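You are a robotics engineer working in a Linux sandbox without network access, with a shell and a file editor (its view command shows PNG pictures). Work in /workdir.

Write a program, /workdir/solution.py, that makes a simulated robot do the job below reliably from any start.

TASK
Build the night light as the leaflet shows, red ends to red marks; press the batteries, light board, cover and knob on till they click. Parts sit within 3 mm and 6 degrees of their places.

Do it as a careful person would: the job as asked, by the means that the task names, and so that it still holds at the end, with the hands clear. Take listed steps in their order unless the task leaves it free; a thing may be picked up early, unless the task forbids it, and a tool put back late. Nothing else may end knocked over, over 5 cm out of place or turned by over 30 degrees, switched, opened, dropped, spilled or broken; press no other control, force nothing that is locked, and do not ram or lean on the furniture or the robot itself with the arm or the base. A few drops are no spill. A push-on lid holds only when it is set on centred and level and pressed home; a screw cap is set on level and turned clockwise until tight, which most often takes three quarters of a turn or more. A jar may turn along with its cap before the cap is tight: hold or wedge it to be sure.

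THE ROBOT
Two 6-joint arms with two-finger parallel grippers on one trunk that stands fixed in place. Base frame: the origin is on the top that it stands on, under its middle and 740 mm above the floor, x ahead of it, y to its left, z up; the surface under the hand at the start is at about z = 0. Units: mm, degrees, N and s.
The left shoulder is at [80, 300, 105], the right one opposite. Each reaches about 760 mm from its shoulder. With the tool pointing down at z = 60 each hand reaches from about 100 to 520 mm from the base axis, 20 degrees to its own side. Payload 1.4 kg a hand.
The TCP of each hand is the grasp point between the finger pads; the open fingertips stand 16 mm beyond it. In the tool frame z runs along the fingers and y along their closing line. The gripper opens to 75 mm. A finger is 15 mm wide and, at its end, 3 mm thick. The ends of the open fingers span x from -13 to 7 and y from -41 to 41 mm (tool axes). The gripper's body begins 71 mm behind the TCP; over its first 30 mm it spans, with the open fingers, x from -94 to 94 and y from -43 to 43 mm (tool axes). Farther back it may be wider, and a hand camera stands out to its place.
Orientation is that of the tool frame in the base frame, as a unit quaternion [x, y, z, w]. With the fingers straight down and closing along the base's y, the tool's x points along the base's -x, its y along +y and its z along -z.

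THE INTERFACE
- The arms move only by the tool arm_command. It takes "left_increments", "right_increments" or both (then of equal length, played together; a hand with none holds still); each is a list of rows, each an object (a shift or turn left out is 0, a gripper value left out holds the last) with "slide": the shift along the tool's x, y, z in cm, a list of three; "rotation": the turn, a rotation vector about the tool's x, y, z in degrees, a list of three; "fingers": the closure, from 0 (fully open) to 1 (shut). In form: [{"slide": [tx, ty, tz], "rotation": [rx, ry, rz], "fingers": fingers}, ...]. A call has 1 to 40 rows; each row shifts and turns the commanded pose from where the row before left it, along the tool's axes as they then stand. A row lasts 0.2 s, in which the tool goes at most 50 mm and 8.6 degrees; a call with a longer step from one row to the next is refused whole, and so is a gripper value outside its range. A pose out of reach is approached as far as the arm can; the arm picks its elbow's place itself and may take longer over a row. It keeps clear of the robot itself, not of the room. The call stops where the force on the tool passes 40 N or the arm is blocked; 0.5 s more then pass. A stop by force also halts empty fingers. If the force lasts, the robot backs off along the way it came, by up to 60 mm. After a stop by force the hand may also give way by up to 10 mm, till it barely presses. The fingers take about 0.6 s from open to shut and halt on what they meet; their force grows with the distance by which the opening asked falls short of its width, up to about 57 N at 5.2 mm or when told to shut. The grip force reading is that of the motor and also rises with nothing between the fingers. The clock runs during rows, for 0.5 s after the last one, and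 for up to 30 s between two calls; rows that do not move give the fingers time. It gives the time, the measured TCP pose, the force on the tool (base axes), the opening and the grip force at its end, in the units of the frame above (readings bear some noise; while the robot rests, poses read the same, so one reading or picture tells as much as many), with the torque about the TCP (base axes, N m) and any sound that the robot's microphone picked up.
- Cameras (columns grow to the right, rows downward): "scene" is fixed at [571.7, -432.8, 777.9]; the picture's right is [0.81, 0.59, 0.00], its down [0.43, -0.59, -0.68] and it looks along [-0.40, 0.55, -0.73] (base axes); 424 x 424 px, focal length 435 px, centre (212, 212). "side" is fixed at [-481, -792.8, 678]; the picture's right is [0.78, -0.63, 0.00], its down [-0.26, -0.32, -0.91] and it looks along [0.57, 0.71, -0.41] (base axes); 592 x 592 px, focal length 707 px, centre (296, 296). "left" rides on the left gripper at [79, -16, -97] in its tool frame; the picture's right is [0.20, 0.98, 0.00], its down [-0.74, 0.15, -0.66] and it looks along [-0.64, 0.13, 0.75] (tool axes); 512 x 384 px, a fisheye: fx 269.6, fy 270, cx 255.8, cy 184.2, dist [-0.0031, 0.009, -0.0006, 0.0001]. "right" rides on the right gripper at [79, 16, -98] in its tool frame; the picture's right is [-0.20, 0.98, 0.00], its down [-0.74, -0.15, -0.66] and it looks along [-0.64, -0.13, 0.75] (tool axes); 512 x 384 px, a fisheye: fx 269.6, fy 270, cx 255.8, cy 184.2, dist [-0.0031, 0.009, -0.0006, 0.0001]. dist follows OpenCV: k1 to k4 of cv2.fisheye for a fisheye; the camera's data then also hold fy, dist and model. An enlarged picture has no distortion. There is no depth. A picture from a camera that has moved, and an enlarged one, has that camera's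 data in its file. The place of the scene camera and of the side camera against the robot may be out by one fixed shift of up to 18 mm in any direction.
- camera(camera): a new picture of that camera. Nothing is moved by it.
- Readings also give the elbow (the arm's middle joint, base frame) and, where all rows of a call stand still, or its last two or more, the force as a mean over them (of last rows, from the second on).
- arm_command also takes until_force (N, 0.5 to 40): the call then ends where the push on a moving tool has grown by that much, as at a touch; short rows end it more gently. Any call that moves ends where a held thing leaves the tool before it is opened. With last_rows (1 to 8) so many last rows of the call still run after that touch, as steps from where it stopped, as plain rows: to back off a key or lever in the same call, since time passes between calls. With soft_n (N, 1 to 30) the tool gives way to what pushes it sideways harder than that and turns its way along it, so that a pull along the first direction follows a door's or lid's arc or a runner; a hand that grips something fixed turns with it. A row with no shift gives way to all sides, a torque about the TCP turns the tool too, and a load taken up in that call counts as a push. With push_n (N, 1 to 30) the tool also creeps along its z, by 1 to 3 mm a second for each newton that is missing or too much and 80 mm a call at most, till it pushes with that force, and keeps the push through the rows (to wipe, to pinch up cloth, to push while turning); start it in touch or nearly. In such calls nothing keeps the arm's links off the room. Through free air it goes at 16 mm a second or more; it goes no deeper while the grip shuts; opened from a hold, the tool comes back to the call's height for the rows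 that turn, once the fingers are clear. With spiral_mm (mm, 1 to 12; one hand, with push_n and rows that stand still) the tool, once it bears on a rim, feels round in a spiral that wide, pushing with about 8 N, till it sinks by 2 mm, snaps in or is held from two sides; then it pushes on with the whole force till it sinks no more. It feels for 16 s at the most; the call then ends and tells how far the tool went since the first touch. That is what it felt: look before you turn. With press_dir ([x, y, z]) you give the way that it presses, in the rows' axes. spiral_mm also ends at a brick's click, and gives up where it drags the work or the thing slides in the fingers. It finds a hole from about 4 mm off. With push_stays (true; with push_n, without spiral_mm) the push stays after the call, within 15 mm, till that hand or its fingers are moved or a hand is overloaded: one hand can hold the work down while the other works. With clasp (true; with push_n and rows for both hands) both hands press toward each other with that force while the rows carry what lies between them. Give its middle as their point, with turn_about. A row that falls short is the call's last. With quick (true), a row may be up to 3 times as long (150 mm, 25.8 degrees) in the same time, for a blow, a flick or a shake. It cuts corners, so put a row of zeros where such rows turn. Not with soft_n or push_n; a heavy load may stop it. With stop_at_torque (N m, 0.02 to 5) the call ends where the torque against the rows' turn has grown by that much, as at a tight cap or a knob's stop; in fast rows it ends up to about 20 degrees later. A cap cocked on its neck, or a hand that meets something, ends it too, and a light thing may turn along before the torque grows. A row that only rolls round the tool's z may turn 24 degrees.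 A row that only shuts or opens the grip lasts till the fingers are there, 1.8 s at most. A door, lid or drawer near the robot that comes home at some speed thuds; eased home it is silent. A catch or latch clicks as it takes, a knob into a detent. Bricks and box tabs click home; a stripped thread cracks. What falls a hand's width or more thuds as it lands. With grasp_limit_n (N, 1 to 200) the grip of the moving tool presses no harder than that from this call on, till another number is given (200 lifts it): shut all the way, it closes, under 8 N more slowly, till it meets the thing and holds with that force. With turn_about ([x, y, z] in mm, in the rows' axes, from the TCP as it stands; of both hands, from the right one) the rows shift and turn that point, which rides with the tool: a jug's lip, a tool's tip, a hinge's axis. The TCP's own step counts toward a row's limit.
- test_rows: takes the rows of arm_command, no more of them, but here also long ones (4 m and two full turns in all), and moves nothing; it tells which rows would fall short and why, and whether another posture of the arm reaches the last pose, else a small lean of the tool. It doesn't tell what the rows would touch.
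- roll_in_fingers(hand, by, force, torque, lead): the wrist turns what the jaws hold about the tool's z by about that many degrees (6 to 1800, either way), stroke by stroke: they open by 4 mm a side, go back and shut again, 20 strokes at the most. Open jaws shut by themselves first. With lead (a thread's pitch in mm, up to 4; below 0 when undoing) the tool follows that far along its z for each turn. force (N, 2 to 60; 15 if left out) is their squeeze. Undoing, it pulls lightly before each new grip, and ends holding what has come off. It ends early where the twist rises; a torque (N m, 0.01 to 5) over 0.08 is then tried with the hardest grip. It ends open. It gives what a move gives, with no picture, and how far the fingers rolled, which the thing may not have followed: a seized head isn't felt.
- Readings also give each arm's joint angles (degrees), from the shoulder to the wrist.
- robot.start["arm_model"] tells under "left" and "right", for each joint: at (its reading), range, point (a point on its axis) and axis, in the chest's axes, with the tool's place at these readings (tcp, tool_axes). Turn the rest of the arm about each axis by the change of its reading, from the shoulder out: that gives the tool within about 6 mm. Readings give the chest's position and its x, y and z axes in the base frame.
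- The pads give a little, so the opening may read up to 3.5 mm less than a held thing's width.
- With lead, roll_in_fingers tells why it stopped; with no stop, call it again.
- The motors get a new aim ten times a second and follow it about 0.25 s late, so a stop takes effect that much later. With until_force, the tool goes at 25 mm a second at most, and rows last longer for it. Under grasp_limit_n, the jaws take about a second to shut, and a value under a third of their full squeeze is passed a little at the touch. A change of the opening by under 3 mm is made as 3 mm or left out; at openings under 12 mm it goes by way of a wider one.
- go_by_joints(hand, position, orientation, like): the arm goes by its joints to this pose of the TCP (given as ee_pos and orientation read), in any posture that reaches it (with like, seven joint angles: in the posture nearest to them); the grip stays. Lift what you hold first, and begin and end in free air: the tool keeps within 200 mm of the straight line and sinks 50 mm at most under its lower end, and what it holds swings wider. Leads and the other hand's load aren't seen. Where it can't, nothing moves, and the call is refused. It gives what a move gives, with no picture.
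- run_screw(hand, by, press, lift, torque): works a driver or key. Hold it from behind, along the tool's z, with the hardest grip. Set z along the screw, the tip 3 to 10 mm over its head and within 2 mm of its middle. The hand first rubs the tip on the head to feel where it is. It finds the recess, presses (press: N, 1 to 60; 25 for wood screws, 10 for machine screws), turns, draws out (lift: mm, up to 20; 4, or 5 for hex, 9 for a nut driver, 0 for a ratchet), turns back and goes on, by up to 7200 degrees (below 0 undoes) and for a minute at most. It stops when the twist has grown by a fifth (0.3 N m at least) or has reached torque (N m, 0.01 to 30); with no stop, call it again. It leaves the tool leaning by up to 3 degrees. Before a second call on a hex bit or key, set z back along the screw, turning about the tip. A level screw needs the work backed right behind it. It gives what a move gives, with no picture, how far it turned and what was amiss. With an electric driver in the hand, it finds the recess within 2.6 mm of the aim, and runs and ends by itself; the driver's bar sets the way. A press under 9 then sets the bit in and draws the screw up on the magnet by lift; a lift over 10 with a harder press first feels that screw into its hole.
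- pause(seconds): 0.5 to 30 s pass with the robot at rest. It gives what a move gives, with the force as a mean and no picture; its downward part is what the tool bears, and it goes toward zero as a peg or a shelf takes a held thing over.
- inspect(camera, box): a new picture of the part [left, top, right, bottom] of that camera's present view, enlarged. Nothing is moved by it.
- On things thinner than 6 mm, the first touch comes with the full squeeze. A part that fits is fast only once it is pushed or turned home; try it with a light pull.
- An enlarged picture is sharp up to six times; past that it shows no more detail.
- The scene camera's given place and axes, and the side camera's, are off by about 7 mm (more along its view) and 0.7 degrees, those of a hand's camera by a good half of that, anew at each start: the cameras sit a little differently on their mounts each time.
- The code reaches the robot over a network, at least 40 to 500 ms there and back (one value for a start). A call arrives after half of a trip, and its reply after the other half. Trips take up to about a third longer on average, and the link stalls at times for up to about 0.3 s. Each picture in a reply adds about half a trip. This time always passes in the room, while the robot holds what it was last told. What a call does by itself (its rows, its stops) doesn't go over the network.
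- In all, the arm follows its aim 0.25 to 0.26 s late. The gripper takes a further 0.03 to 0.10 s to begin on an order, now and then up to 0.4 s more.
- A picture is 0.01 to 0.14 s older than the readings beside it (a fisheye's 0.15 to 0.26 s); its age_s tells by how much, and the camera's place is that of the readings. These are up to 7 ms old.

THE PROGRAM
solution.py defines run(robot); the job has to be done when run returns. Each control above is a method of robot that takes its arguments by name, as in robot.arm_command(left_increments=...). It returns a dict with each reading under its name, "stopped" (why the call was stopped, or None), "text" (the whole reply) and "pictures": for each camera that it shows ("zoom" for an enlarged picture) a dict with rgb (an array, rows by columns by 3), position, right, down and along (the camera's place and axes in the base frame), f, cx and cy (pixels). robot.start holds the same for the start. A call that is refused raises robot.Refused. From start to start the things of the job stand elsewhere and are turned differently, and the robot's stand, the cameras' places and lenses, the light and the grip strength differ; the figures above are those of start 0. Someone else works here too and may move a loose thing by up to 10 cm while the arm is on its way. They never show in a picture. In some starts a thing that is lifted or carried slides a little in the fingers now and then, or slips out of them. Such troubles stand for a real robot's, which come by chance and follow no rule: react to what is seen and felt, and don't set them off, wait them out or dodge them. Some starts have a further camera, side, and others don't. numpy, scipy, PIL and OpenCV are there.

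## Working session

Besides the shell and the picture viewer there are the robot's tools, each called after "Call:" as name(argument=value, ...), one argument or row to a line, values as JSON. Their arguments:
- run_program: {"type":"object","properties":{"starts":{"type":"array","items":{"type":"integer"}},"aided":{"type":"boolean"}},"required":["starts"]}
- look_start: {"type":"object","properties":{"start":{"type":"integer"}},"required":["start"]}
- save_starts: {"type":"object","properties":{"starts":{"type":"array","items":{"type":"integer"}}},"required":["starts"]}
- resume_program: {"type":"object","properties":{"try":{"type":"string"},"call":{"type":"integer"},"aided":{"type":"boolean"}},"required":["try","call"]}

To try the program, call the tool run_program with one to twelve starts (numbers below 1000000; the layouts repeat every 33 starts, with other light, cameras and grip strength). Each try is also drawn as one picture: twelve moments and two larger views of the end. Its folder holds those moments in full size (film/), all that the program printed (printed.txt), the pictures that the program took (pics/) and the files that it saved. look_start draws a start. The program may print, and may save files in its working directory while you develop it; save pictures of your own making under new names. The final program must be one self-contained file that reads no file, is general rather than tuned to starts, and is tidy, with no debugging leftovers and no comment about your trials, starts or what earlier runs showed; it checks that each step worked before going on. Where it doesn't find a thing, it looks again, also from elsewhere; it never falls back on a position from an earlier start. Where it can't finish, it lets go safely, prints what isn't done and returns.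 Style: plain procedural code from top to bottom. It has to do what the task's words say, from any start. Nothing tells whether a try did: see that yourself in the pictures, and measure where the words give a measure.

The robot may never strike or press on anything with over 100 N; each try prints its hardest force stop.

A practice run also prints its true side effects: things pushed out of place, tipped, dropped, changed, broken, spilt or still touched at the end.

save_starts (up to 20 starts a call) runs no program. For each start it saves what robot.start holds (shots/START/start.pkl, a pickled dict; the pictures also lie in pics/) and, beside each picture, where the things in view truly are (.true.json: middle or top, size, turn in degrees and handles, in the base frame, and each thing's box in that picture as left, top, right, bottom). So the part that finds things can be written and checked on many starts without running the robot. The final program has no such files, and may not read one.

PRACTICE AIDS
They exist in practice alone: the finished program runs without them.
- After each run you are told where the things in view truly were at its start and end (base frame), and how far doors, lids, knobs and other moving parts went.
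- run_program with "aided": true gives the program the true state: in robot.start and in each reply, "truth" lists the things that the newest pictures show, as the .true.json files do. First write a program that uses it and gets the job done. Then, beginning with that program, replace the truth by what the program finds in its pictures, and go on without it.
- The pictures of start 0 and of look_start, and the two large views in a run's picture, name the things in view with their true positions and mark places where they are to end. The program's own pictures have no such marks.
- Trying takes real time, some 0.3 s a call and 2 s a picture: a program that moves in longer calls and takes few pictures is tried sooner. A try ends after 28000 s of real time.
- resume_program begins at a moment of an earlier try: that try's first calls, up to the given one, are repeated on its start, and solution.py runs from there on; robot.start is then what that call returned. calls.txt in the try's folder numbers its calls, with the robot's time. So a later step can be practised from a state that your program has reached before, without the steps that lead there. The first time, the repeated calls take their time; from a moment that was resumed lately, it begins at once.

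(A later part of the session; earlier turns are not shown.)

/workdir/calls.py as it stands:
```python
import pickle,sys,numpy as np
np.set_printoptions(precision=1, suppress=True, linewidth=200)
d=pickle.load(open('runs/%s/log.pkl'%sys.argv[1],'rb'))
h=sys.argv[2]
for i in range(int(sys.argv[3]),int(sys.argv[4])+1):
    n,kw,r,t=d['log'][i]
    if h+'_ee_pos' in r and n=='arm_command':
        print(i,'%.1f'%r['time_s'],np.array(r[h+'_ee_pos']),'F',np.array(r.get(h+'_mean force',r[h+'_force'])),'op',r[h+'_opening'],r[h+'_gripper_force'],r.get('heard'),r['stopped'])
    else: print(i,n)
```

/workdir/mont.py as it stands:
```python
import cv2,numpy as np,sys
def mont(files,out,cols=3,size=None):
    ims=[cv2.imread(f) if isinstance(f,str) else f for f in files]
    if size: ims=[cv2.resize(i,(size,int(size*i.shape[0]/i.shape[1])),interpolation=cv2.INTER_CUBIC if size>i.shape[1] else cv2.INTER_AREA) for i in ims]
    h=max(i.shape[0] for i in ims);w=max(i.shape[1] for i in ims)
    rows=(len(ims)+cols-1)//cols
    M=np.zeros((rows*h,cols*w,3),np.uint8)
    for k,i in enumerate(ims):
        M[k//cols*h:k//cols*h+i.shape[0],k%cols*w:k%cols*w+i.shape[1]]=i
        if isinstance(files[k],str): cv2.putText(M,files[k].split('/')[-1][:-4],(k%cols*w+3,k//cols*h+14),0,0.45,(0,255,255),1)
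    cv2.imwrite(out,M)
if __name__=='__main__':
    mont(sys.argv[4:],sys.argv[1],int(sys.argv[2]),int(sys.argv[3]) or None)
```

Call:
run_program(
  starts=[59,60,61,63,64,65,66,67,68,69,70,71],
)

```text
start 59: the program ran to its end; ended at 601 s after 313 calls; force stops 0; side effects: none; picture: runs/032_start59/film.png
truly, at the start (base frame, mm): lamp base middle [301.0, -47.0, 27.0], turned 15.0 degrees; wave panel middle [224.0, -288.0, 31.0], turned -106.0 degrees; hill panel middle [268.0, -301.0, 43.0], turned -106.0 degrees; mountain panel middle [312.0, -314.0, 56.0], turned -106.0 degrees; sun panel middle [355.0, -326.0, 70.0], turned -106.0 degrees; battery middle [180.0, 371.0, 7.0], turned -92.0 degrees; battery middle [379.0, 371.0, 7.0], turned -24.0 degrees; light board middle [322.0, 233.0, 8.0], turned 18.0 degrees; slotted cover middle [127.0, 116.0, 22.0], turned -163.0 degrees; dimmer knob middle [385.0, 322.0, 9.0], turned -11.0 degrees; panel rack middle [290.0, -307.0, 10.0], turned -106.0 degrees; battery rest middle [260.0, 330.0, 7.0], turned 0.0 degrees; leaflet middle [548.0, 54.0, 133.0], turned -84.0 degrees
truly, at the end (base frame, mm): lamp base middle [301.0, -47.0, 27.0], turned 15.0 degrees; wave panel middle [300.0, -44.0, 65.0], turned -165.0 degrees; hill panel middle [297.0, -34.0, 77.0], turned 15.0 degrees; mountain panel middle [294.0, -23.0, 90.0], turned -165.0 degrees; sun panel middle [291.0, -13.0, 104.0], turned -165.0 degrees; battery middle [347.0, -63.0, 28.0], turned 15.0 degrees; battery middle [269.0, -84.0, 28.0], turned 15.0 degrees; light board middle [296.0, -29.0, 24.0], turned 15.0 degrees; slotted cover middle [301.0, -47.0, 32.0], turned 15.0 degrees; dimmer knob middle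 [308.0, -74.0, 51.0], turned 169.0 degrees; panel rack middle [290.0, -307.0, 10.0], turned -106.0 degrees; battery rest middle [260.0, 330.0, 7.0], turned 0.0 degrees
The night light is built.
calls 313 cpu 57

start 60: the program ran to its end; ended at 669 s after 309 calls; force stops 0; side effects: none; picture: runs/032_start60/film.png
truly, at the start (base frame, mm): lamp base middle [275.0, -106.0, 27.0], turned 168.0 degrees; wave panel middle [289.0, -302.0, 31.0], turned -98.0 degrees; hill panel middle [334.0, -309.0, 43.0], turned -98.0 degrees; mountain panel middle [380.0, -315.0, 56.0], turned -98.0 degrees; sun panel middle [424.0, -322.0, 70.0], turned -98.0 degrees; battery middle [137.0, 181.0, 7.0], turned -89.0 degrees; battery middle [394.0, 326.0, 7.0], turned 179.0 degrees; light board middle [427.0, -133.0, 8.0], turned -7.0 degrees; slotted cover middle [326.0, 130.0, 22.0], turned 23.0 degrees; dimmer knob middle [79.0, 44.0, 9.0], turned 79.0 degrees; panel rack middle [357.0, -312.0, 10.0], turned -98.0 degrees; battery rest middle [260.0, 330.0, 7.0], turned 0.0 degrees; leaflet middle [609.0, -14.0, 133.0], turned -96.0 degrees
truly, at the end (base frame, mm): lamp base middle [274.0, -105.0, 27.0], turned 168.0 degrees; wave panel middle [273.0, -108.0, 65.0], turned -11.0 degrees; hill panel middle [271.0, -119.0, 77.0], turned -11.0 degrees; mountain panel middle [269.0, -130.0, 90.0], turned 168.0 degrees; sun panel middle [266.0, -140.0, 104.0], turned 169.0 degrees; battery middle [319.0, -86.0, 27.0], turned 168.0 degrees; battery middle [240.0, -70.0, 28.0], turned 168.0 degrees; light board middle [270.0, -124.0, 24.0], turned 168.0 degrees; slotted cover middle [274.0, -105.0, 32.0], turned 168.0 degrees; dimmer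 knob middle [279.0, -78.0, 51.0], turned 98.0 degrees; battery rest middle [260.0, 330.0, 7.0], turned 0.0 degrees; panel rack middle [357.0, -312.0, 10.0], turned -98.0 degrees
The night light is built.
calls 309 cpu 53

start 61: the program ran to its end; ended at 710 s after 337 calls; force stops 0; side effects: none; picture: runs/032_start61/film.png
truly, at the start (base frame, mm): lamp base middle [270.0, 192.0, 27.0], turned -168.0 degrees; wave panel middle [160.0, -102.0, 31.0], turned -65.0 degrees; hill panel middle [201.0, -82.0, 43.0], turned -65.0 degrees; mountain panel middle [243.0, -63.0, 56.0], turned -65.0 degrees; sun panel middle [283.0, -44.0, 70.0], turned -65.0 degrees; battery middle [308.0, 588.0, 7.0], turned 55.0 degrees; battery middle [131.0, 175.0, 7.0], turned 87.0 degrees; light board middle [425.0, 521.0, 8.0], turned -54.0 degrees; slotted cover middle [239.0, 400.0, 22.0], turned -49.0 degrees; dimmer knob middle [18.0, 438.0, 9.0], turned 100.0 degrees; leaflet middle [498.0, 199.0, 133.0], turned -81.0 degrees; panel rack middle [222.0, -72.0, 10.0], turned -65.0 degrees; battery rest middle [210.0, 580.0, 7.0], turned 0.0 degrees
truly, at the end (base frame, mm): lamp base middle [269.0, 192.0, 27.0], turned -168.0 degrees; wave panel middle [270.0, 190.0, 65.0], turned 11.0 degrees; hill panel middle [272.0, 179.0, 77.0], turned 12.0 degrees; mountain panel middle [274.0, 168.0, 90.0], turned 12.0 degrees; sun panel middle [276.0, 157.0, 104.0], turned 12.0 degrees; light board middle [273.0, 174.0, 24.0], turned -168.0 degrees; slotted cover middle [269.0, 192.0, 32.0], turned -168.0 degrees; dimmer knob middle [264.0, 219.0, 51.0], turned -83.0 degrees; leaflet middle [498.0, 199.0, 133.0], turned -81.0 degrees; panel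 rack middle [222.0, -73.0, 10.0], turned -65.0 degrees; battery rest middle [210.0, 580.0, 7.0], turned 0.0 degrees
Trying again: the second battery is not where it was
Trying again: the cover slipped out of the fingers
Trying again: the knob is not where it was
The night light is built.
calls 337 cpu 67

start 63: the program ran to its end; ended at 614 s after 308 calls; force stops 0; side effects: none; picture: runs/032_start63/film.png
truly, at the start (base frame, mm): lamp base middle [167.0, 33.0, 27.0], turned -33.0 degrees; wave panel middle [267.0, -124.0, 31.0], turned -109.0 degrees; hill panel middle [310.0, -140.0, 43.0], turned -109.0 degrees; mountain panel middle [354.0, -155.0, 56.0], turned -109.0 degrees; sun panel middle [396.0, -169.0, 70.0], turned -109.0 degrees; battery middle [163.0, 242.0, 7.0], turned 28.0 degrees; battery middle [258.0, 292.0, 7.0], turned -176.0 degrees; light board middle [445.0, 190.0, 8.0], turned 73.0 degrees; slotted cover middle [405.0, 19.0, 22.0], turned 102.0 degrees; dimmer knob middle [357.0, 347.0, 9.0], turned -6.0 degrees; panel rack middle [332.0, -147.0, 10.0], turned -109.0 degrees; battery rest middle [260.0, 430.0, 7.0], turned 0.0 degrees; leaflet middle [590.0, 65.0, 133.0], turned -91.0 degrees
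truly, at the end (base frame, mm): lamp base middle [166.0, 32.0, 27.0], turned -33.0 degrees; wave panel middle [168.0, 33.0, 65.0], turned 147.0 degrees; hill panel middle [174.0, 43.0, 77.0], turned 147.0 degrees; mountain panel middle [180.0, 52.0, 90.0], turned 147.0 degrees; sun panel middle [186.0, 61.0, 104.0], turned -33.0 degrees; battery middle [118.0, 30.0, 27.0], turned -33.0 degrees; battery middle [184.0, -14.0, 27.0], turned -33.0 degrees; light board middle [177.0, 47.0, 24.0], turned -33.0 degrees; slotted cover middle [166.0, 32.0, 32.0], turned -33.0 degrees; dimmer knob middle [151.0, 8.0, 51.0], turned -41.0 degrees; battery rest middle [260.0, 430.0, 7.0], turned 0.0 degrees; panel rack middle [332.0, -147.0, 10.0], turned -110.0 degrees
The night light is built.
calls 308 cpu 51

start 64: the program ran to its end; ended at 744 s after 370 calls; force stops 0; side effects: none; picture: runs/032_start64/film.png
truly, at the start (base frame, mm): lamp base middle [267.0, 128.0, 27.0], turned 173.0 degrees; wave panel middle [170.0, -5.0, 31.0], turned -106.0 degrees; hill panel middle [214.0, -18.0, 43.0], turned -106.0 degrees; mountain panel middle [258.0, -31.0, 56.0], turned -106.0 degrees; sun panel middle [301.0, -44.0, 70.0], turned -106.0 degrees; battery middle [544.0, 563.0, 7.0], turned -45.0 degrees; battery middle [295.0, 583.0, 10.0], turned 58.0 degrees; light board middle [245.0, 646.0, 8.0], turned -1.0 degrees; slotted cover middle [201.0, 447.0, 22.0], turned -145.0 degrees; dimmer knob middle [229.0, 268.0, 9.0], turned 92.0 degrees; leaflet middle [619.0, 264.0, 133.0], turned -97.0 degrees; panel rack middle [236.0, -25.0, 10.0], turned -106.0 degrees; battery rest middle [339.0, 619.0, 7.0], turned 1.0 degrees
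truly, at the end (base frame, mm): lamp base middle [262.0, 128.0, 27.0], turned 172.0 degrees; wave panel middle [262.0, 126.0, 65.0], turned -8.0 degrees; hill panel middle [260.0, 115.0, 77.0], turned -8.0 degrees; mountain panel middle [259.0, 104.0, 90.0], turned -8.0 degrees; sun panel middle [257.0, 93.0, 104.0], turned -8.0 degrees; battery middle [306.0, 151.0, 27.0], turned 172.0 degrees; light board middle [260.0, 109.0, 24.0], turned 172.0 degrees; slotted cover middle [262.0, 128.0, 32.0], turned 172.0 degrees; dimmer knob middle [266.0, 156.0, 51.0], turned -49.0 degrees; panel rack middle [236.0, -25.0, 10.0], turned -106.0 degrees; battery rest middle [339.0, 619.0, 7.0], turned 1.0 degrees
Trying again: the board has moved
Trying again: the fingers missed the cover
Trying again: the fingers missed the cover
The night light is built.
calls 370 cpu 46

start 65: the program ran to its end; ended at 630 s after 314 calls; force stops 0; side effects: none; picture: runs/032_start65/film.png
truly, at the start (base frame, mm): lamp base middle [267.0, -30.0, 27.0], turned -81.0 degrees; wave panel middle [156.0, -221.0, 31.0], turned -76.0 degrees; hill panel middle [201.0, -210.0, 43.0], turned -76.0 degrees; mountain panel middle [246.0, -199.0, 56.0], turned -76.0 degrees; sun panel middle [289.0, -188.0, 70.0], turned -76.0 degrees; battery middle [185.0, 454.0, 7.0], turned -86.0 degrees; battery middle [370.0, 276.0, 7.0], turned 27.0 degrees; light board middle [353.0, 124.0, 8.0], turned -77.0 degrees; slotted cover middle [224.0, 250.0, 22.0], turned -94.0 degrees; dimmer knob middle [394.0, 502.0, 9.0], turned -78.0 degrees; panel rack middle [223.0, -205.0, 10.0], turned -76.0 degrees; battery rest middle [260.0, 430.0, 7.0], turned 0.0 degrees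; leaflet middle [582.0, -69.0, 133.0], turned -107.0 degrees
truly, at the end (base frame, mm): lamp base middle [266.0, -31.0, 27.0], turned -81.0 degrees; wave panel middle [269.0, -30.0, 65.0], turned -81.0 degrees; hill panel middle [280.0, -29.0, 77.0], turned -80.0 degrees; mountain panel middle [290.0, -27.0, 90.0], turned -81.0 degrees; sun panel middle [301.0, -25.0, 104.0], turned -80.0 degrees; battery middle [232.0, 4.0, 27.0], turned -81.0 degrees; battery middle [245.0, -75.0, 28.0], turned -81.0 degrees; light board middle [285.0, -28.0, 24.0], turned -80.0 degrees; slotted cover middle [266.0, -31.0, 32.0], turned -81.0 degrees; dimmer knob middle [239.0, -36.0, 51.0], turned 140.0 degrees; panel rack middle [223.0, -205.0, 10.0], turned -76.0 degrees; battery rest middle [260.0, 430.0, 7.0], turned 0.0 degrees
Trying again: the first battery is not where it was
Trying again: the knob is not where it was
The night light is built.
calls 314 cpu 57

start 66: the program ran to its end; ended at 510 s after 214 calls; force stops 0; side effects: none; picture: runs/032_start66/film.png
truly, at the start (base frame, mm): lamp base middle [151.0, 56.0, 27.0], turned -4.0 degrees; wave panel middle [187.0, -81.0, 31.0], turned -106.0 degrees; hill panel middle [231.0, -93.0, 43.0], turned -106.0 degrees; mountain panel middle [275.0, -106.0, 56.0], turned -106.0 degrees; sun panel middle [318.0, -118.0, 70.0], turned -106.0 degrees; battery middle [368.0, 323.0, 7.0], turned -68.0 degrees; battery middle [228.0, 531.0, 7.0], turned -123.0 degrees; light board middle [171.0, 288.0, 8.0], turned 144.0 degrees; slotted cover middle [390.0, 78.0, 22.0], turned -78.0 degrees; dimmer knob middle [297.0, 187.0, 9.0], turned -89.0 degrees; battery rest middle [260.0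, 430.0, 7.0], turned 0.0 degrees; panel rack middle [253.0, -99.0, 10.0], turned -106.0 degrees; leaflet middle [591.0, 16.0, 133.0], turned -87.0 degrees
truly, at the end (base frame, mm): lamp base middle [231.0, -311.0, 27.0], turned 164.0 degrees; wave panel middle [181.0, -106.0, 31.0], turned -106.0 degrees; hill panel middle [231.0, -93.0, 43.0], turned -106.0 degrees; mountain panel middle [275.0, -106.0, 56.0], turned -106.0 degrees; sun panel middle [318.0, -118.0, 70.0], turned -106.0 degrees; battery middle [278.0, -296.0, 28.0], turned 163.0 degrees; battery middle [228.0, 531.0, 7.0], turned -123.0 degrees; light board middle [171.0, 288.0, 8.0], turned 144.0 degrees; slotted cover middle [390.0, 78.0, 22.0], turned -78.0 degrees; dimmer knob middle [297.0, 187.0, 9.0], turned -89.0 degrees; battery rest middle [260.0, 430.0, 7.0], turned 0.0 degrees; panel rack middle [253.0, -99.0, 10.0], turned -106.0 degrees
Trying again: the first battery has moved
Trying again: row 5 steps farther than a row can; nothing moved
Trying again: the first battery slipped out of the fingers
Trying again: no hand can take the first battery as it seems to lie
Trying again: no hand can take the first battery as it seems to lie
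Trying again: the base is not where it was
Stopped: the base was not found
Not fitted: first battery, second battery, board, cover, knob, wave, hill, mountain, sun
calls 213 cpu 76

start 67: the program ran to its end; ended at 685 s after 313 calls; force stops 0; side effects: none; picture: runs/032_start67/film.png
truly, at the start (base frame, mm): lamp base middle [245.0, 211.0, 27.0], turned -122.0 degrees; wave panel middle [112.0, 23.0, 31.0], turned -110.0 degrees; hill panel middle [156.0, 7.0, 43.0], turned -110.0 degrees; mountain panel middle [199.0, -9.0, 56.0], turned -110.0 degrees; sun panel middle [241.0, -24.0, 70.0], turned -110.0 degrees; battery middle [53.0, 536.0, 7.0], turned 50.0 degrees; battery middle [380.0, 751.0, 7.0], turned 101.0 degrees; light board middle [222.0, 375.0, 8.0], turned 76.0 degrees; slotted cover middle [439.0, 253.0, 22.0], turned 89.0 degrees; dimmer knob middle [306.0, 489.0, 9.0], turned 115.0 degrees; leaflet middle [613.0, 278.0, 133.0], turned -92.0 degrees; battery rest middle [260.0, 630.0, 7.0], turned 0.0 degrees; panel rack middle [177.0, -1.0, 10.0], turned -110.0 degrees
truly, at the end (base frame, mm): lamp base middle [245.0, 211.0, 27.0], turned -122.0 degrees; wave panel middle [247.0, 210.0, 65.0], turned 58.0 degrees; hill panel middle [256.0, 204.0, 77.0], turned 58.0 degrees; mountain panel middle [266.0, 198.0, 90.0], turned -122.0 degrees; sun panel middle [275.0, 192.0, 104.0], turned -122.0 degrees; battery middle [200.0, 192.0, 28.0], turned -123.0 degrees; battery middle [243.0, 260.0, 28.0], turned -122.0 degrees; light board middle [261.0, 201.0, 24.0], turned -122.0 degrees; slotted cover middle [245.0, 211.0, 32.0], turned -122.0 degrees; dimmer knob middle [221.0, 226.0, 51.0], turned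 -8.0 degrees; battery rest middle [260.0, 630.0, 7.0], turned 0.0 degrees; leaflet middle [613.0, 278.0, 133.0], turned -92.0 degrees; panel rack middle [177.0, -1.0, 10.0], turned -111.0 degrees
The night light is built.
calls 313 cpu 63

start 68: the program ran to its end; ended at 643 s after 365 calls; force stops 0; side effects: none; picture: runs/032_start68/film.png
truly, at the start (base frame, mm): lamp base middle [181.0, 212.0, 27.0], turned -97.0 degrees; wave panel middle [119.0, 11.0, 31.0], turned -81.0 degrees; hill panel middle [164.0, 18.0, 43.0], turned -81.0 degrees; mountain panel middle [210.0, 25.0, 56.0], turned -81.0 degrees; sun panel middle [254.0, 31.0, 70.0], turned -81.0 degrees; battery middle [113.0, 442.0, 7.0], turned 166.0 degrees; battery middle [95.0, 543.0, 7.0], turned -24.0 degrees; light board middle [480.0, 538.0, 8.0], turned -28.0 degrees; slotted cover middle [351.0, 318.0, 22.0], turned -83.0 degrees; dimmer knob middle [270.0, 755.0, 9.0], turned 109.0 degrees; leaflet middle [585.0, 206.0, 133.0], turned -91.0 degrees; panel rack middle [187.0, 21.0, 10.0], turned -81.0 degrees; battery rest middle [260.0, 630.0, 7.0], turned 0.0 degrees
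truly, at the end (base frame, mm): lamp base middle [180.0, 211.0, 27.0], turned -96.0 degrees; wave panel middle [183.0, 211.0, 65.0], turned -96.0 degrees; hill panel middle [193.0, 209.0, 77.0], turned -96.0 degrees; mountain panel middle [204.0, 208.0, 90.0], turned -96.0 degrees; sun panel middle [215.0, 207.0, 104.0], turned -96.0 degrees; battery middle [156.0, 254.0, 27.0], turned -97.0 degrees; battery middle [148.0, 174.0, 27.0], turned -97.0 degrees; light board middle [199.0, 209.0, 24.0], turned -96.0 degrees; slotted cover middle [180.0, 211.0, 32.0], turned -96.0 degrees; dimmer knob middle [152.0, 214.0, 51.0], turned -172.0 degrees; leaflet middle [585.0, 206.0, 133.0], turned -91.0 degrees; panel rack middle [186.0, 21.0, 10.0], turned -81.0 degrees; battery rest middle [260.0, 630.0, 7.0], turned 0.0 degrees
The night light is built.
calls 365 cpu 61

start 69: the program ran to its end; ended at 721 s after 369 calls; force stops 0; side effects: none; picture: runs/032_start69/film.png
truly, at the start (base frame, mm): lamp base middle [412.0, 189.0, 27.0], turned 9.0 degrees; wave panel middle [287.0, 61.0, 31.0], turned -162.0 degrees; hill panel middle [301.0, 17.0, 43.0], turned -162.0 degrees; mountain panel middle [315.0, -27.0, 56.0], turned -162.0 degrees; sun panel middle [329.0, -69.0, 70.0], turned -162.0 degrees; battery middle [601.0, 183.0, 7.0], turned 143.0 degrees; battery middle [550.0, 279.0, 7.0], turned 135.0 degrees; light board middle [634.0, 335.0, 8.0], turned 26.0 degrees; slotted cover middle [357.0, 453.0, 22.0], turned -120.0 degrees; dimmer knob middle [499.0, 428.0, 9.0], turned 28.0 degrees; battery rest middle [629.0, 474.0, 7.0], turned -45.0 degrees; panel rack middle [308.0, -5.0, 10.0], turned -162.0 degrees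; leaflet middle [535.0, -118.0, 133.0], turned -145.0 degrees
truly, at the end (base frame, mm): lamp base middle [410.0, 187.0, 27.0], turned 9.0 degrees; wave panel middle [409.0, 189.0, 65.0], turned -171.0 degrees; hill panel middle [408.0, 200.0, 77.0], turned -171.0 degrees; mountain panel middle [406.0, 211.0, 90.0], turned -171.0 degrees; sun panel middle [405.0, 223.0, 104.0], turned -171.0 degrees; battery middle [454.0, 165.0, 27.0], turned 8.0 degrees; battery middle [375.0, 154.0, 27.0], turned 8.0 degrees; light board middle [407.0, 206.0, 24.0], turned 8.0 degrees; slotted cover middle [410.0, 187.0, 32.0], turned 9.0 degrees; dimmer knob middle [414.0, 159.0, 51.0], turned 36.0 degrees; leaflet middle [535.0, -118.0, 133.0], turned -145.0 degrees; panel rack middle [308.0, -4.0, 10.0], turned -162.0 degrees
Trying again: something lies where the first battery was to go
The night light is built.
calls 369 cpu 65

start 70: the program ran to its end; ended at 408 s after 161 calls; force stops 0; side effects: none; picture: runs/032_start70/film.png
truly, at the start (base frame, mm): lamp base middle [196.0, 72.0, 27.0], turned 158.0 degrees; wave panel middle [184.0, -224.0, 31.0], turned -64.0 degrees; hill panel middle [225.0, -203.0, 43.0], turned -64.0 degrees; mountain panel middle [267.0, -183.0, 56.0], turned -64.0 degrees; sun panel middle [307.0, -163.0, 70.0], turned -64.0 degrees; battery middle [502.0, 328.0, 7.0], turned 163.0 degrees; battery middle [404.0, 334.0, 7.0], turned 54.0 degrees; light board middle [379.0, 565.0, 8.0], turned 49.0 degrees; slotted cover middle [275.0, 244.0, 22.0], turned -175.0 degrees; dimmer knob middle [334.0, -6.0, 9.0], turned 108.0 degrees; panel rack middle [246.0, -193.0, 10.0], turned -64.0 degrees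; battery rest middle [260.0, 430.0, 7.0], turned 0.0 degrees; leaflet middle [573.0, 43.0, 133.0], turned -96.0 degrees
truly, at the end (base frame, mm): lamp base middle [263.0, -299.0, 27.0], turned -143.0 degrees; wave panel middle [182.0, -216.0, 31.0], turned -63.0 degrees; hill panel middle [221.0, -193.0, 43.0], turned -63.0 degrees; mountain panel middle [259.0, -165.0, 56.0], turned -64.0 degrees; sun panel middle [306.0, -162.0, 70.0], turned -63.0 degrees; battery middle [502.0, 328.0, 7.0], turned 163.0 degrees; battery middle [278.0, -253.0, 28.0], turned -143.0 degrees; light board middle [379.0, 565.0, 8.0], turned 49.0 degrees; slotted cover middle [275.0, 244.0, 22.0], turned -175.0 degrees; dimmer knob middle [334.0, -6.0, 9.0], turned 108.0 degrees; battery rest middle [260.0, 430.0, 7.0], turned 0.0 degrees; panel rack middle [247.0, -192.0, 10.0], turned -63.0 degrees
Trying again: the first battery slipped out of the fingers
Trying again: the base is not where it was
Stopped: the base was not found
Not fitted: first battery, second battery, board, cover, knob, wave, hill, mountain, sun
calls 161 cpu 84

start 71: the program ran to its end; ended at 618 s after 299 calls; force stops 0; side effects: none; picture: runs/032_start71/film.png
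truly, at the start (base frame, mm): lamp base middle [420.0, 281.0, 27.0], turned -83.0 degrees; wave panel middle [137.0, -129.0, 31.0], turned -56.0 degrees; hill panel middle [175.0, -103.0, 43.0], turned -56.0 degrees; mountain panel middle [213.0, -77.0, 56.0], turned -56.0 degrees; sun panel middle [249.0, -51.0, 70.0], turned -56.0 degrees; battery middle [396.0, 571.0, 7.0], turned 98.0 degrees; battery middle [186.0, 410.0, 7.0], turned 145.0 degrees; light board middle [488.0, 462.0, 8.0], turned -107.0 degrees; slotted cover middle [277.0, 98.0, 22.0], turned 96.0 degrees; dimmer knob middle [412.0, 476.0, 9.0], turned 30.0 degrees; battery rest middle [260.0, 530.0, 7.0], turned 0.0 degrees; panel rack middle [194.0, -90.0, 10.0], turned -56.0 degrees
truly, at the end (base frame, mm): lamp base middle [421.0, 281.0, 27.0], turned -83.0 degrees; wave panel middle [423.0, 281.0, 65.0], turned -83.0 degrees; hill panel middle [434.0, 283.0, 77.0], turned -83.0 degrees; mountain panel middle [445.0, 284.0, 90.0], turned -83.0 degrees; sun panel middle [453.0, 285.0, 104.0], turned -83.0 degrees; battery middle [398.0, 237.0, 28.0], turned -83.0 degrees; battery middle [388.0, 317.0, 28.0], turned -83.0 degrees; light board middle [439.0, 283.0, 24.0], turned -82.0 degrees; slotted cover middle [421.0, 281.0, 32.0], turned -83.0 degrees; dimmer knob middle [393.0, 277.0, 51.0], turned -52.0 degrees; battery rest middle [260.0, 530.0, 7.0], turned 0.0 degrees; panel rack middle [196.0, -89.0, 10.0], turned -55.0 degrees
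The night light is built.
calls 299 cpu 48
```

```bash
cd /workdir; for s in 70 66; do echo "-- $s"; awk '/===== first battery/{f=1} f' runs/032_start$s/said.txt | grep -v -E "mark|fallen" | head -48 | cut -c1-170; done
```

```text
-- 70
[66 153s] ===== first battery left score 85 True out [0. 0. 1.] pitch 15
[68 161s]   #15 observe first battery share 1.00 n 95 odd 1 moved [-0.7  2.2 -5.7 -0.   0.4 -0. ]
[70 168s]   #16 observe first battery share 0.95 n 102 odd 7 moved [-2.5 -0.6  0.2  0.4 -1.9 -0.6]
[72 170s]   #17 observe first battery share 0.95 n 122 odd 3 moved [-0.1  0.5 -1.2  0.3 -0.8 -0.2]
[76 177s]     unsettled [-0.4  0.6  1.6 -0.1 -0.1  0.2]
[77 178s] closed first battery 11.6 [-0.5  0.5  1.3 -0.1 -0.1 -0.2]
[79 181s]   #18 held first battery share 0.84 n 73 odd -1 moved [ 0.1 -0.2 -2.5 -0.  -1.6 -1.4]
[81 188s]   #19 observe base share 0.98 n 408 odd 1 moved [ 0.9 -0.6  0.7 -0.1 -0.   0.2]
[82 188s]   #20 held first battery share 0.91 n 80 odd -1 moved [-0.  -0.2 -0.1 -0.   0.1 -1.1]
[84 192s]   #21 observe base share 0.98 n 441 odd 1 moved [-0.3 -0.3 -0.2 -0.1 -0.1  0.1]
[86 195s] try first battery base (0, 0) 0
[87 197s] down first battery [-0.9  0.8  4.   0.1  0.1 -0.1] [-0.6  1.2  1.4]
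[89 202s]   STOPPED stopped in row 7 (left hand): the held thing left the tool; the commanded pose is now the measured one 0.0
[89 202s] SETBACK the first battery slipped out of the fingers
[92 207s]   #22 found 0.75 True first battery share 0.92 n 81 odd 1 moved [ -3.7   4.7 -12.1   0.1   0.7  -0.1]
[94 214s]   #23 observe first battery share 0.96 n 103 odd 2 moved [ 0.1 -0.2  3.3 -0.1  1.7  0.4]
[94 214s] ===== first battery right score 136 True out [0. 0. 1.] pitch 0
[97 228s]   #24 observe first battery share 0.96 n 47 odd 5 moved [12.3 11.  -0.3  2.6 -4.4 -2. ]
[100 233s]   #25 observe first battery share 0.83 n 92 odd 2 moved [-2.6  1.3  2.9  1.3 -1.7  0.1]
[102 235s]   #26 observe first battery share 0.87 n 121 odd 5 moved [-1.2  0.3  0.5  0.  -0.6 -0.4]
[104 239s] closed first battery 12.8 [ 0.1  0.4  0.1 -0.3  0.2  0. ]
[106 242s]   #27 held first battery share 0.60 n 54 odd -1 moved [ 1.6  0.2 -0.1  0.   0.3  0.1]
[108 246s]   MOVED? base 793.8654062216127
[108 246s]   #28 UNSEEN base share 0.95 n 208 odd 696 moved [ -4.3 -21.3  31.2 -35.4   3.3  -0.1]
[110 252s]   #29 UNSEEN base share 0.16 n 41 odd -1 moved [15.6  8.8 14.8  0.3 -0.4  4.1]
[110 252s] SETBACK the base is not where it was
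[157 401s]   STOPPED stopped in row 3 (right hand): the force on the tool changed by as much as was asked; the commanded pose now lies on the row's line, as far along as 
-- 66
[49 99s] ===== first battery left score 115 True out [0. 0. 1.] pitch 10
[51 106s]   #19 observe first battery share 1.00 n 58 odd 30 moved [ -3.1   5.9 -14.    0.3  10.2  -3.7]
[53 115s]   #20 observe first battery share 0.98 n 65 odd 16 moved [-4.1 14.7  6.3 -1.4  1.2  0.4]
[53 115s] SETBACK the first battery has moved
[53 115s] ===== first battery left score 107 True out [0. 0. 1.] pitch 15
[56 127s]   #21 observe first battery share 1.00 n 22 odd 5 moved [-0.5  0.4 -2.3 -0.1 -1.8 -0.3]
[58 131s] closed first battery 12.7 [-0.1 -1.2 -0.9  0.5 -0.1 -0.1]
[60 134s]   #22 held first battery share 1.00 n 97 odd -1 moved [ 0.7 -0.1  0.3 -0.5 -0.4  0.2]
[62 141s]   #23 observe base share 0.87 n 270 odd 8 moved [-0.4  1.6  0.1  1.2  2.6 -0.1]
[65 154s]   #24 observe base share 0.82 n 303 odd 10 moved [ 2.3  4.3 -3.7  1.7  0.7 -0.3]
[67 156s]   #25 observe base share 0.85 n 349 odd 1 moved [-0.2 -0.1  0.2  0.1  0.4 -0.1]
[68 156s]   #26 held first battery share 0.98 n 94 odd -1 moved [ 0.  -0.1  0.  -0.6 -0.1  0.1]
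[70 159s]   #27 observe base share 0.73 n 273 odd 0 moved [ 0.   0.1  0.  -0.1  0.1 -0.1]
[74 164s] try first battery base (0, 0) 0
[75 167s] down first battery [ -1.2  -2.1   4.5 -30.7   0.2  -0.3] [-0.   0.8  3.4]
[82 179s]   pressed 36 False
[88 188s]   MOVED? first battery 58.344929637955346
[88 188s]   #28 observe first battery share 0.76 n 57 odd 38 moved [  4.  -17.4 -35.7   0.4  -2.7   1.7]
[94 199s]     unsettled [-1.8 -6.3  0.3  1.5 -0.7 -0.7]
[102 216s]   pressed 36 False
[105 221s]   #29 observe first battery share 0.79 n 102 odd 26 moved [ -9.2   2.7 -14.2   0.5   0.4  -0.1]
[111 231s]     unsettled [-1.8 -8.3 -0.2  1.7 -0.3 -0.7]
[119 248s]   pressed 36 False
[119 248s] SETBACK row 5 steps farther than a row can; nothing moved
[119 248s] ===== first battery right score 96 True out [0. 0. 1.] pitch 5
[124 268s]   #30 observe first battery share 0.88 n 96 odd 11 moved [-5.6  0.6 -9.8 -0.4  1.3 -0. ]
[127 272s]   #31 observe first battery share 0.68 n 85 odd 2 moved [ 1.9 -1.4  1.  -0.  -1.3 -0.1]
[131 279s] closed first battery 12.2 [ 0.6 -0.8  1.3  0.1  0.1 -0.1]
[133 281s]   #32 held first battery share 0.63 n 52 odd -1 moved [ 0.4 -0.   0.5  0.1  0.6  0.9]
[134 285s]   STOPPED stopped in row 9 (right hand): the held thing left the tool; the commanded pose is now the measured one 0.0
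[134 285s] SETBACK the first battery slipped out of the fingers
[138 295s]   #33 found 0.77 True first battery share 0.71 n 96 odd 20 moved [-6.5 12.9 19.4 -1.5  2.3 -8. ]
[138 295s] ===== first battery left score -1945 True out [0. 0. 1.] pitch 5
[138 295s] SETBACK no hand can take the first battery as it seems to lie
[141 300s]   #34 found 0.76 True first battery share 0.78 n 62 odd 1 moved [-1.2  0.9  2.2 -0.1 -1.8  6.3]
[141 300s] ===== first battery left score -1945 True out [0. 0. 1.] pitch 5
[141 300s] SETBACK no hand can take the first battery as it seems to lie
[145 312s]   #35 found 0.73 True first battery share 0.76 n 87 odd 0 moved [-2.  -4.8  5.8 -0.   7.4  6.7]
[147 318s]   #36 observe first battery share 0.86 n 101 odd 2 moved [ 2.5  0.7 -1.8 -0.1  0.  -0.1]
[147 318s] ===== first battery right score 116 True out [0. 0. 1.] pitch 25
[150 330s]   #37 observe first battery share 0.58 n 73 odd 10 moved [ 2.5  5.3  3.4  0.3  0.2 -0.5]
[152 331s]   #38 observe first battery share 0.58 n 92 odd 3 moved [ 2.  -0.3  0.7  0.  -0.  -0.3]
[155 337s] closed first battery 12.5 [-0.1  0.1 -0.4  0.  -0.   0. ]
[157 340s]   #39 held first battery share 0.57 n 58 odd -1 moved [-0.8  0.3  0.4 -0.1  0.9 -0.1]
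[159 343s]   #40 UNSEEN base share 0.33 n 93 odd -1 moved [-0.8 -2.5  2.9 -0.8 -2.3  2.4]
[161 348s]   #41 UNSEEN base share 0.05 n 17 odd -1 moved [-13.5   8.9   0.8   0.9   2.1  -0.1]
[161 348s] SETBACK the base is not where it was
```

```bash
cd /workdir && python3 calls.py 032_start70 left 86 90 | cut -c1-120; echo; python3 calls.py 032_start66 left 74 103 | cut -c1-120; rm -f v/*.png; python3 mont.py v/a.png 4 400 runs/032_start66/t02[6789].jpg runs/032_start70/t0{18,20,22,23}.jpg
```

```text
86 194.7 [244.8  82.3  64.6] F [-1.1  0.7 -0.6] op 11.6 56.7 None None
87 197.3 [244.9  81.6  53.3] F [-0.6  1.2  1.4] op 11.6 57.2 None None
88 199.5 [246.4  81.8  50.6] F [0.  0.5 6.4] op 11.6 57.0 None None
89 201.8 [243.8  83.4  54.7] F [-0.3  0.9 10. ] op 0.0 43.5 snap stopped in row 7 (left hand): the held thing left the t
90 206.9 [270.2 145.  221.8] F [ 0.9  0.3 -0.1] op 0.0 43.8 None None

74 164.1 [106.6  30.   60.4] F [ 0.1  0.4 -0.8] op 12.7 57.1 None None
75 166.6 [105.5  27.8  49.3] F [-0.   0.8  3.4] op 12.7 56.9 None None
76 168.7 [105.5  30.   47.4] F [ 0.2 -0.2  6.9] op 12.7 57.2 None None
77 170.8 [105.2  32.4  44.3] F [-0.5 -0.6  9.7] op 12.7 57.0 None None
78 172.8 [104.9  33.7  41. ] F [-2.8 -1.8 12.9] op 12.7 57.1 None None
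79 174.9 [104.3  35.4  39.3] F [-3.  -0.3 17.6] op 12.7 57.1 None None
80 177.0 [103.4  36.9  37.7] F [-1.2 -2.7 21.6] op 12.7 57.5 None None
81 178.3 [103.1  37.2  37.2] F [-1.3 -0.1 23.7] op 12.7 57.3 None None
82 179.2 [103.1  37.2  37.2] F [-1.6 -0.9 23.9] op 12.7 56.6 None None
83 180.9 [108.   17.5  62.8] F [-1.2  3.6 -3.5] op 12.7 57.3 None None
84 182.2 [108.7   6.5  82.7] F [-0.9  0.6 -2.7] op 12.7 56.6 None None
85 183.7 [109.9   0.4  90.1] F [ 0.1 -0.  -0.7] op 22.8 0.2 None None
86 186.0 [111.1  -3.4 161.3] F [-0.1 -0.3 -1.6] op 22.8 0.1 None None
87 187.5 [110.9  -3.4 161.7] F [-0.4  0.  -0.7] op 5.5 0.2 None None
88 inspect
89 192.5 [122.2 -15.1  90.1] F [-0.3  0.6  1. ] op 5.5 0.1 None None
90 194.0 [121.9  -9.8  80.6] F [0.  0.3 0.1] op 5.5 0.1 None None
91 195.4 [120.9  -9.9  80.6] F [ 0.7 -0.8  0.8] op 5.5 0.1 None None
92 196.7 [120.9  -8.3  78.5] F [ 0.2 -0.7  0.2] op 5.5 0.0 None None
93 198.0 [121.   -8.4  79. ] F [ 0.8 -0.5  0.3] op 5.5 0.1 None None
94 199.3 [121.2  -8.2  79. ] F [-1.5  1.1 -1. ] op 5.5 0.0 None None
95 201.8 [120.8  -9.5  71.2] F [ 0.6 -0.7  1. ] op 5.5 0.1 None None
96 203.8 [115.1  15.5  43. ] F [-0.3 -0.2  0.3] op 5.5 0.1 None None
97 205.9 [115.1  16.6  41.2] F [-0.1  0.   5.3] op 5.3 0.0 None None
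98 208.0 [114.2  18.2  40.2] F [-0.6 -0.2  9.2] op 5.0 0.0 None None
99 210.1 [113.6  19.7  37.8] F [-0.3 -0.8 12.6] op 4.8 0.1 None None
100 212.2 [112.8  21.6  35.1] F [-0.1 -0.8 17.1] op 4.8 0.1 None None
101 214.4 [112.5  23.2  33.2] F [-1.3 -1.1 21.7] op 4.6 0.1 None None
102 216.5 [111.9  24.   32.4] F [-0.4 -1.1 27. ] op 4.3 0.0 None None
103 218.2 [119.9  -6.2  65.8] F [ 0.3  0.1 -1.1] op 5.5 0.2 None None
```

View /workdir/v/a.png

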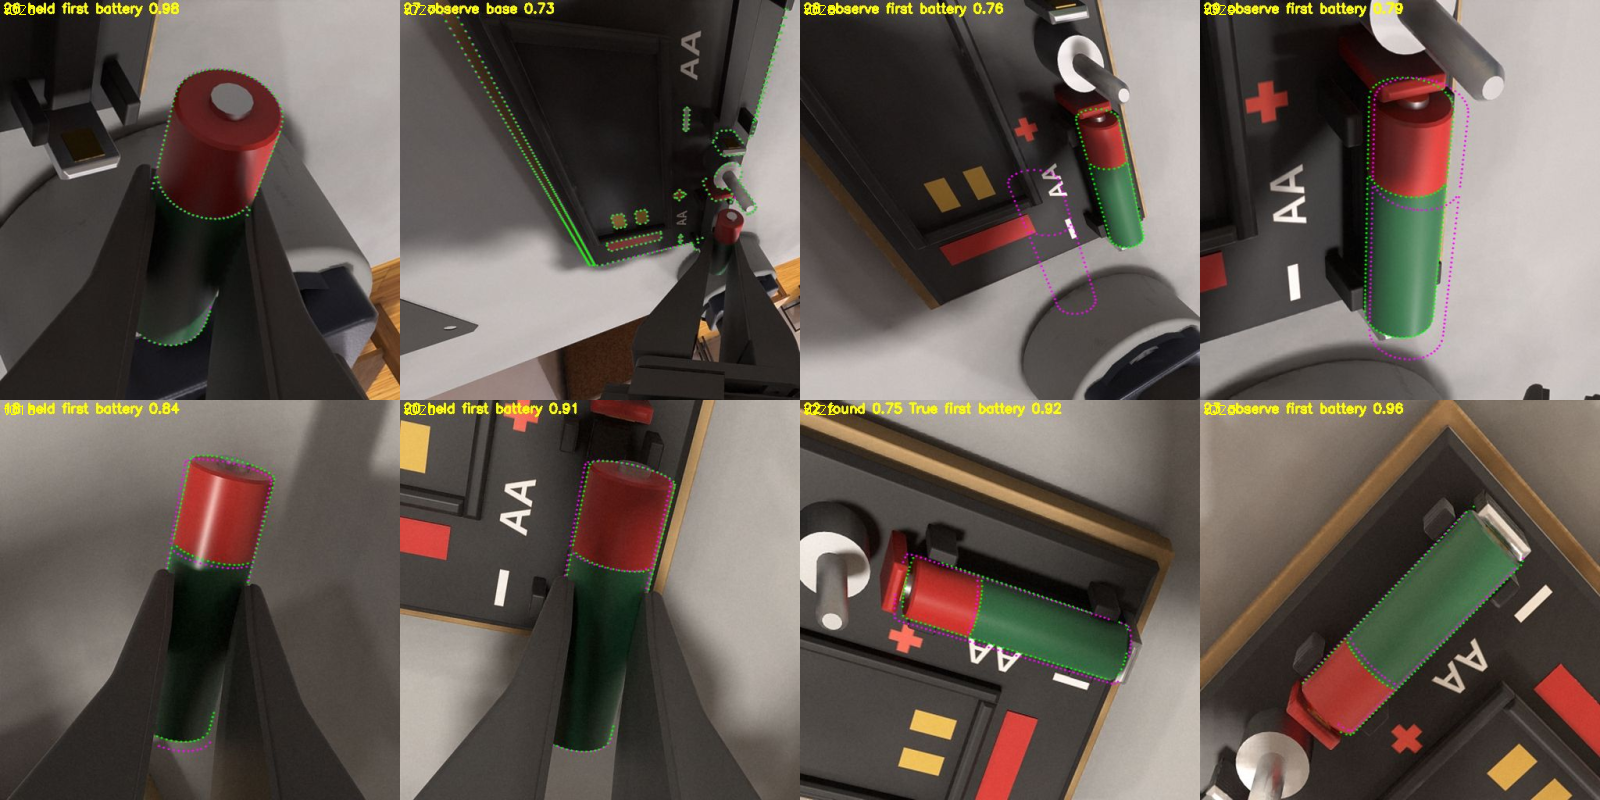

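```bash
cd /workdir && wc -l lib/* && ls
```

```text
   139 lib/10_geometry.py
   175 lib/20_models.py
   259 lib/30_vision.py
    75 lib/35_leaflet.py
   139 lib/40_belief.py
   163 lib/50_room.py
   133 lib/55_motion.py
   172 lib/57_looking.py
   286 lib/58_search.py
   169 lib/60_grips.py
   405 lib/70_handling.py
    56 lib/90_run.py
  2171 total
__pycache__
armpic.py
body_fit.py
build.sh
calib_fit.py
calib_fit2.py
calib_views.py
calls.py
chk.py
colstat.py
dev.py
devlib
ed.py
fallen.py
fing.py
fit_base0.py
fit_base1.py
fit_cover.py
fit_finger.py
fit_panels.py
flow_test.py
fric.py
grip0.py
held_test.py
kinerr.py
lag.py
layouts.py
leaf.py
leaf2.py
lib
lib.py
mont.py
panel_eval.py
pics
plan_dbg.py
plan_test.py
pole.py
regress.py
route_dbg.py
runs
said.py
shots
solution.py
src
start0
stiff.py
t.py
t2.py
test_leaf.py
tries.py
truth.py
truth_table.py
v
vis_eval.py
walls.py
```

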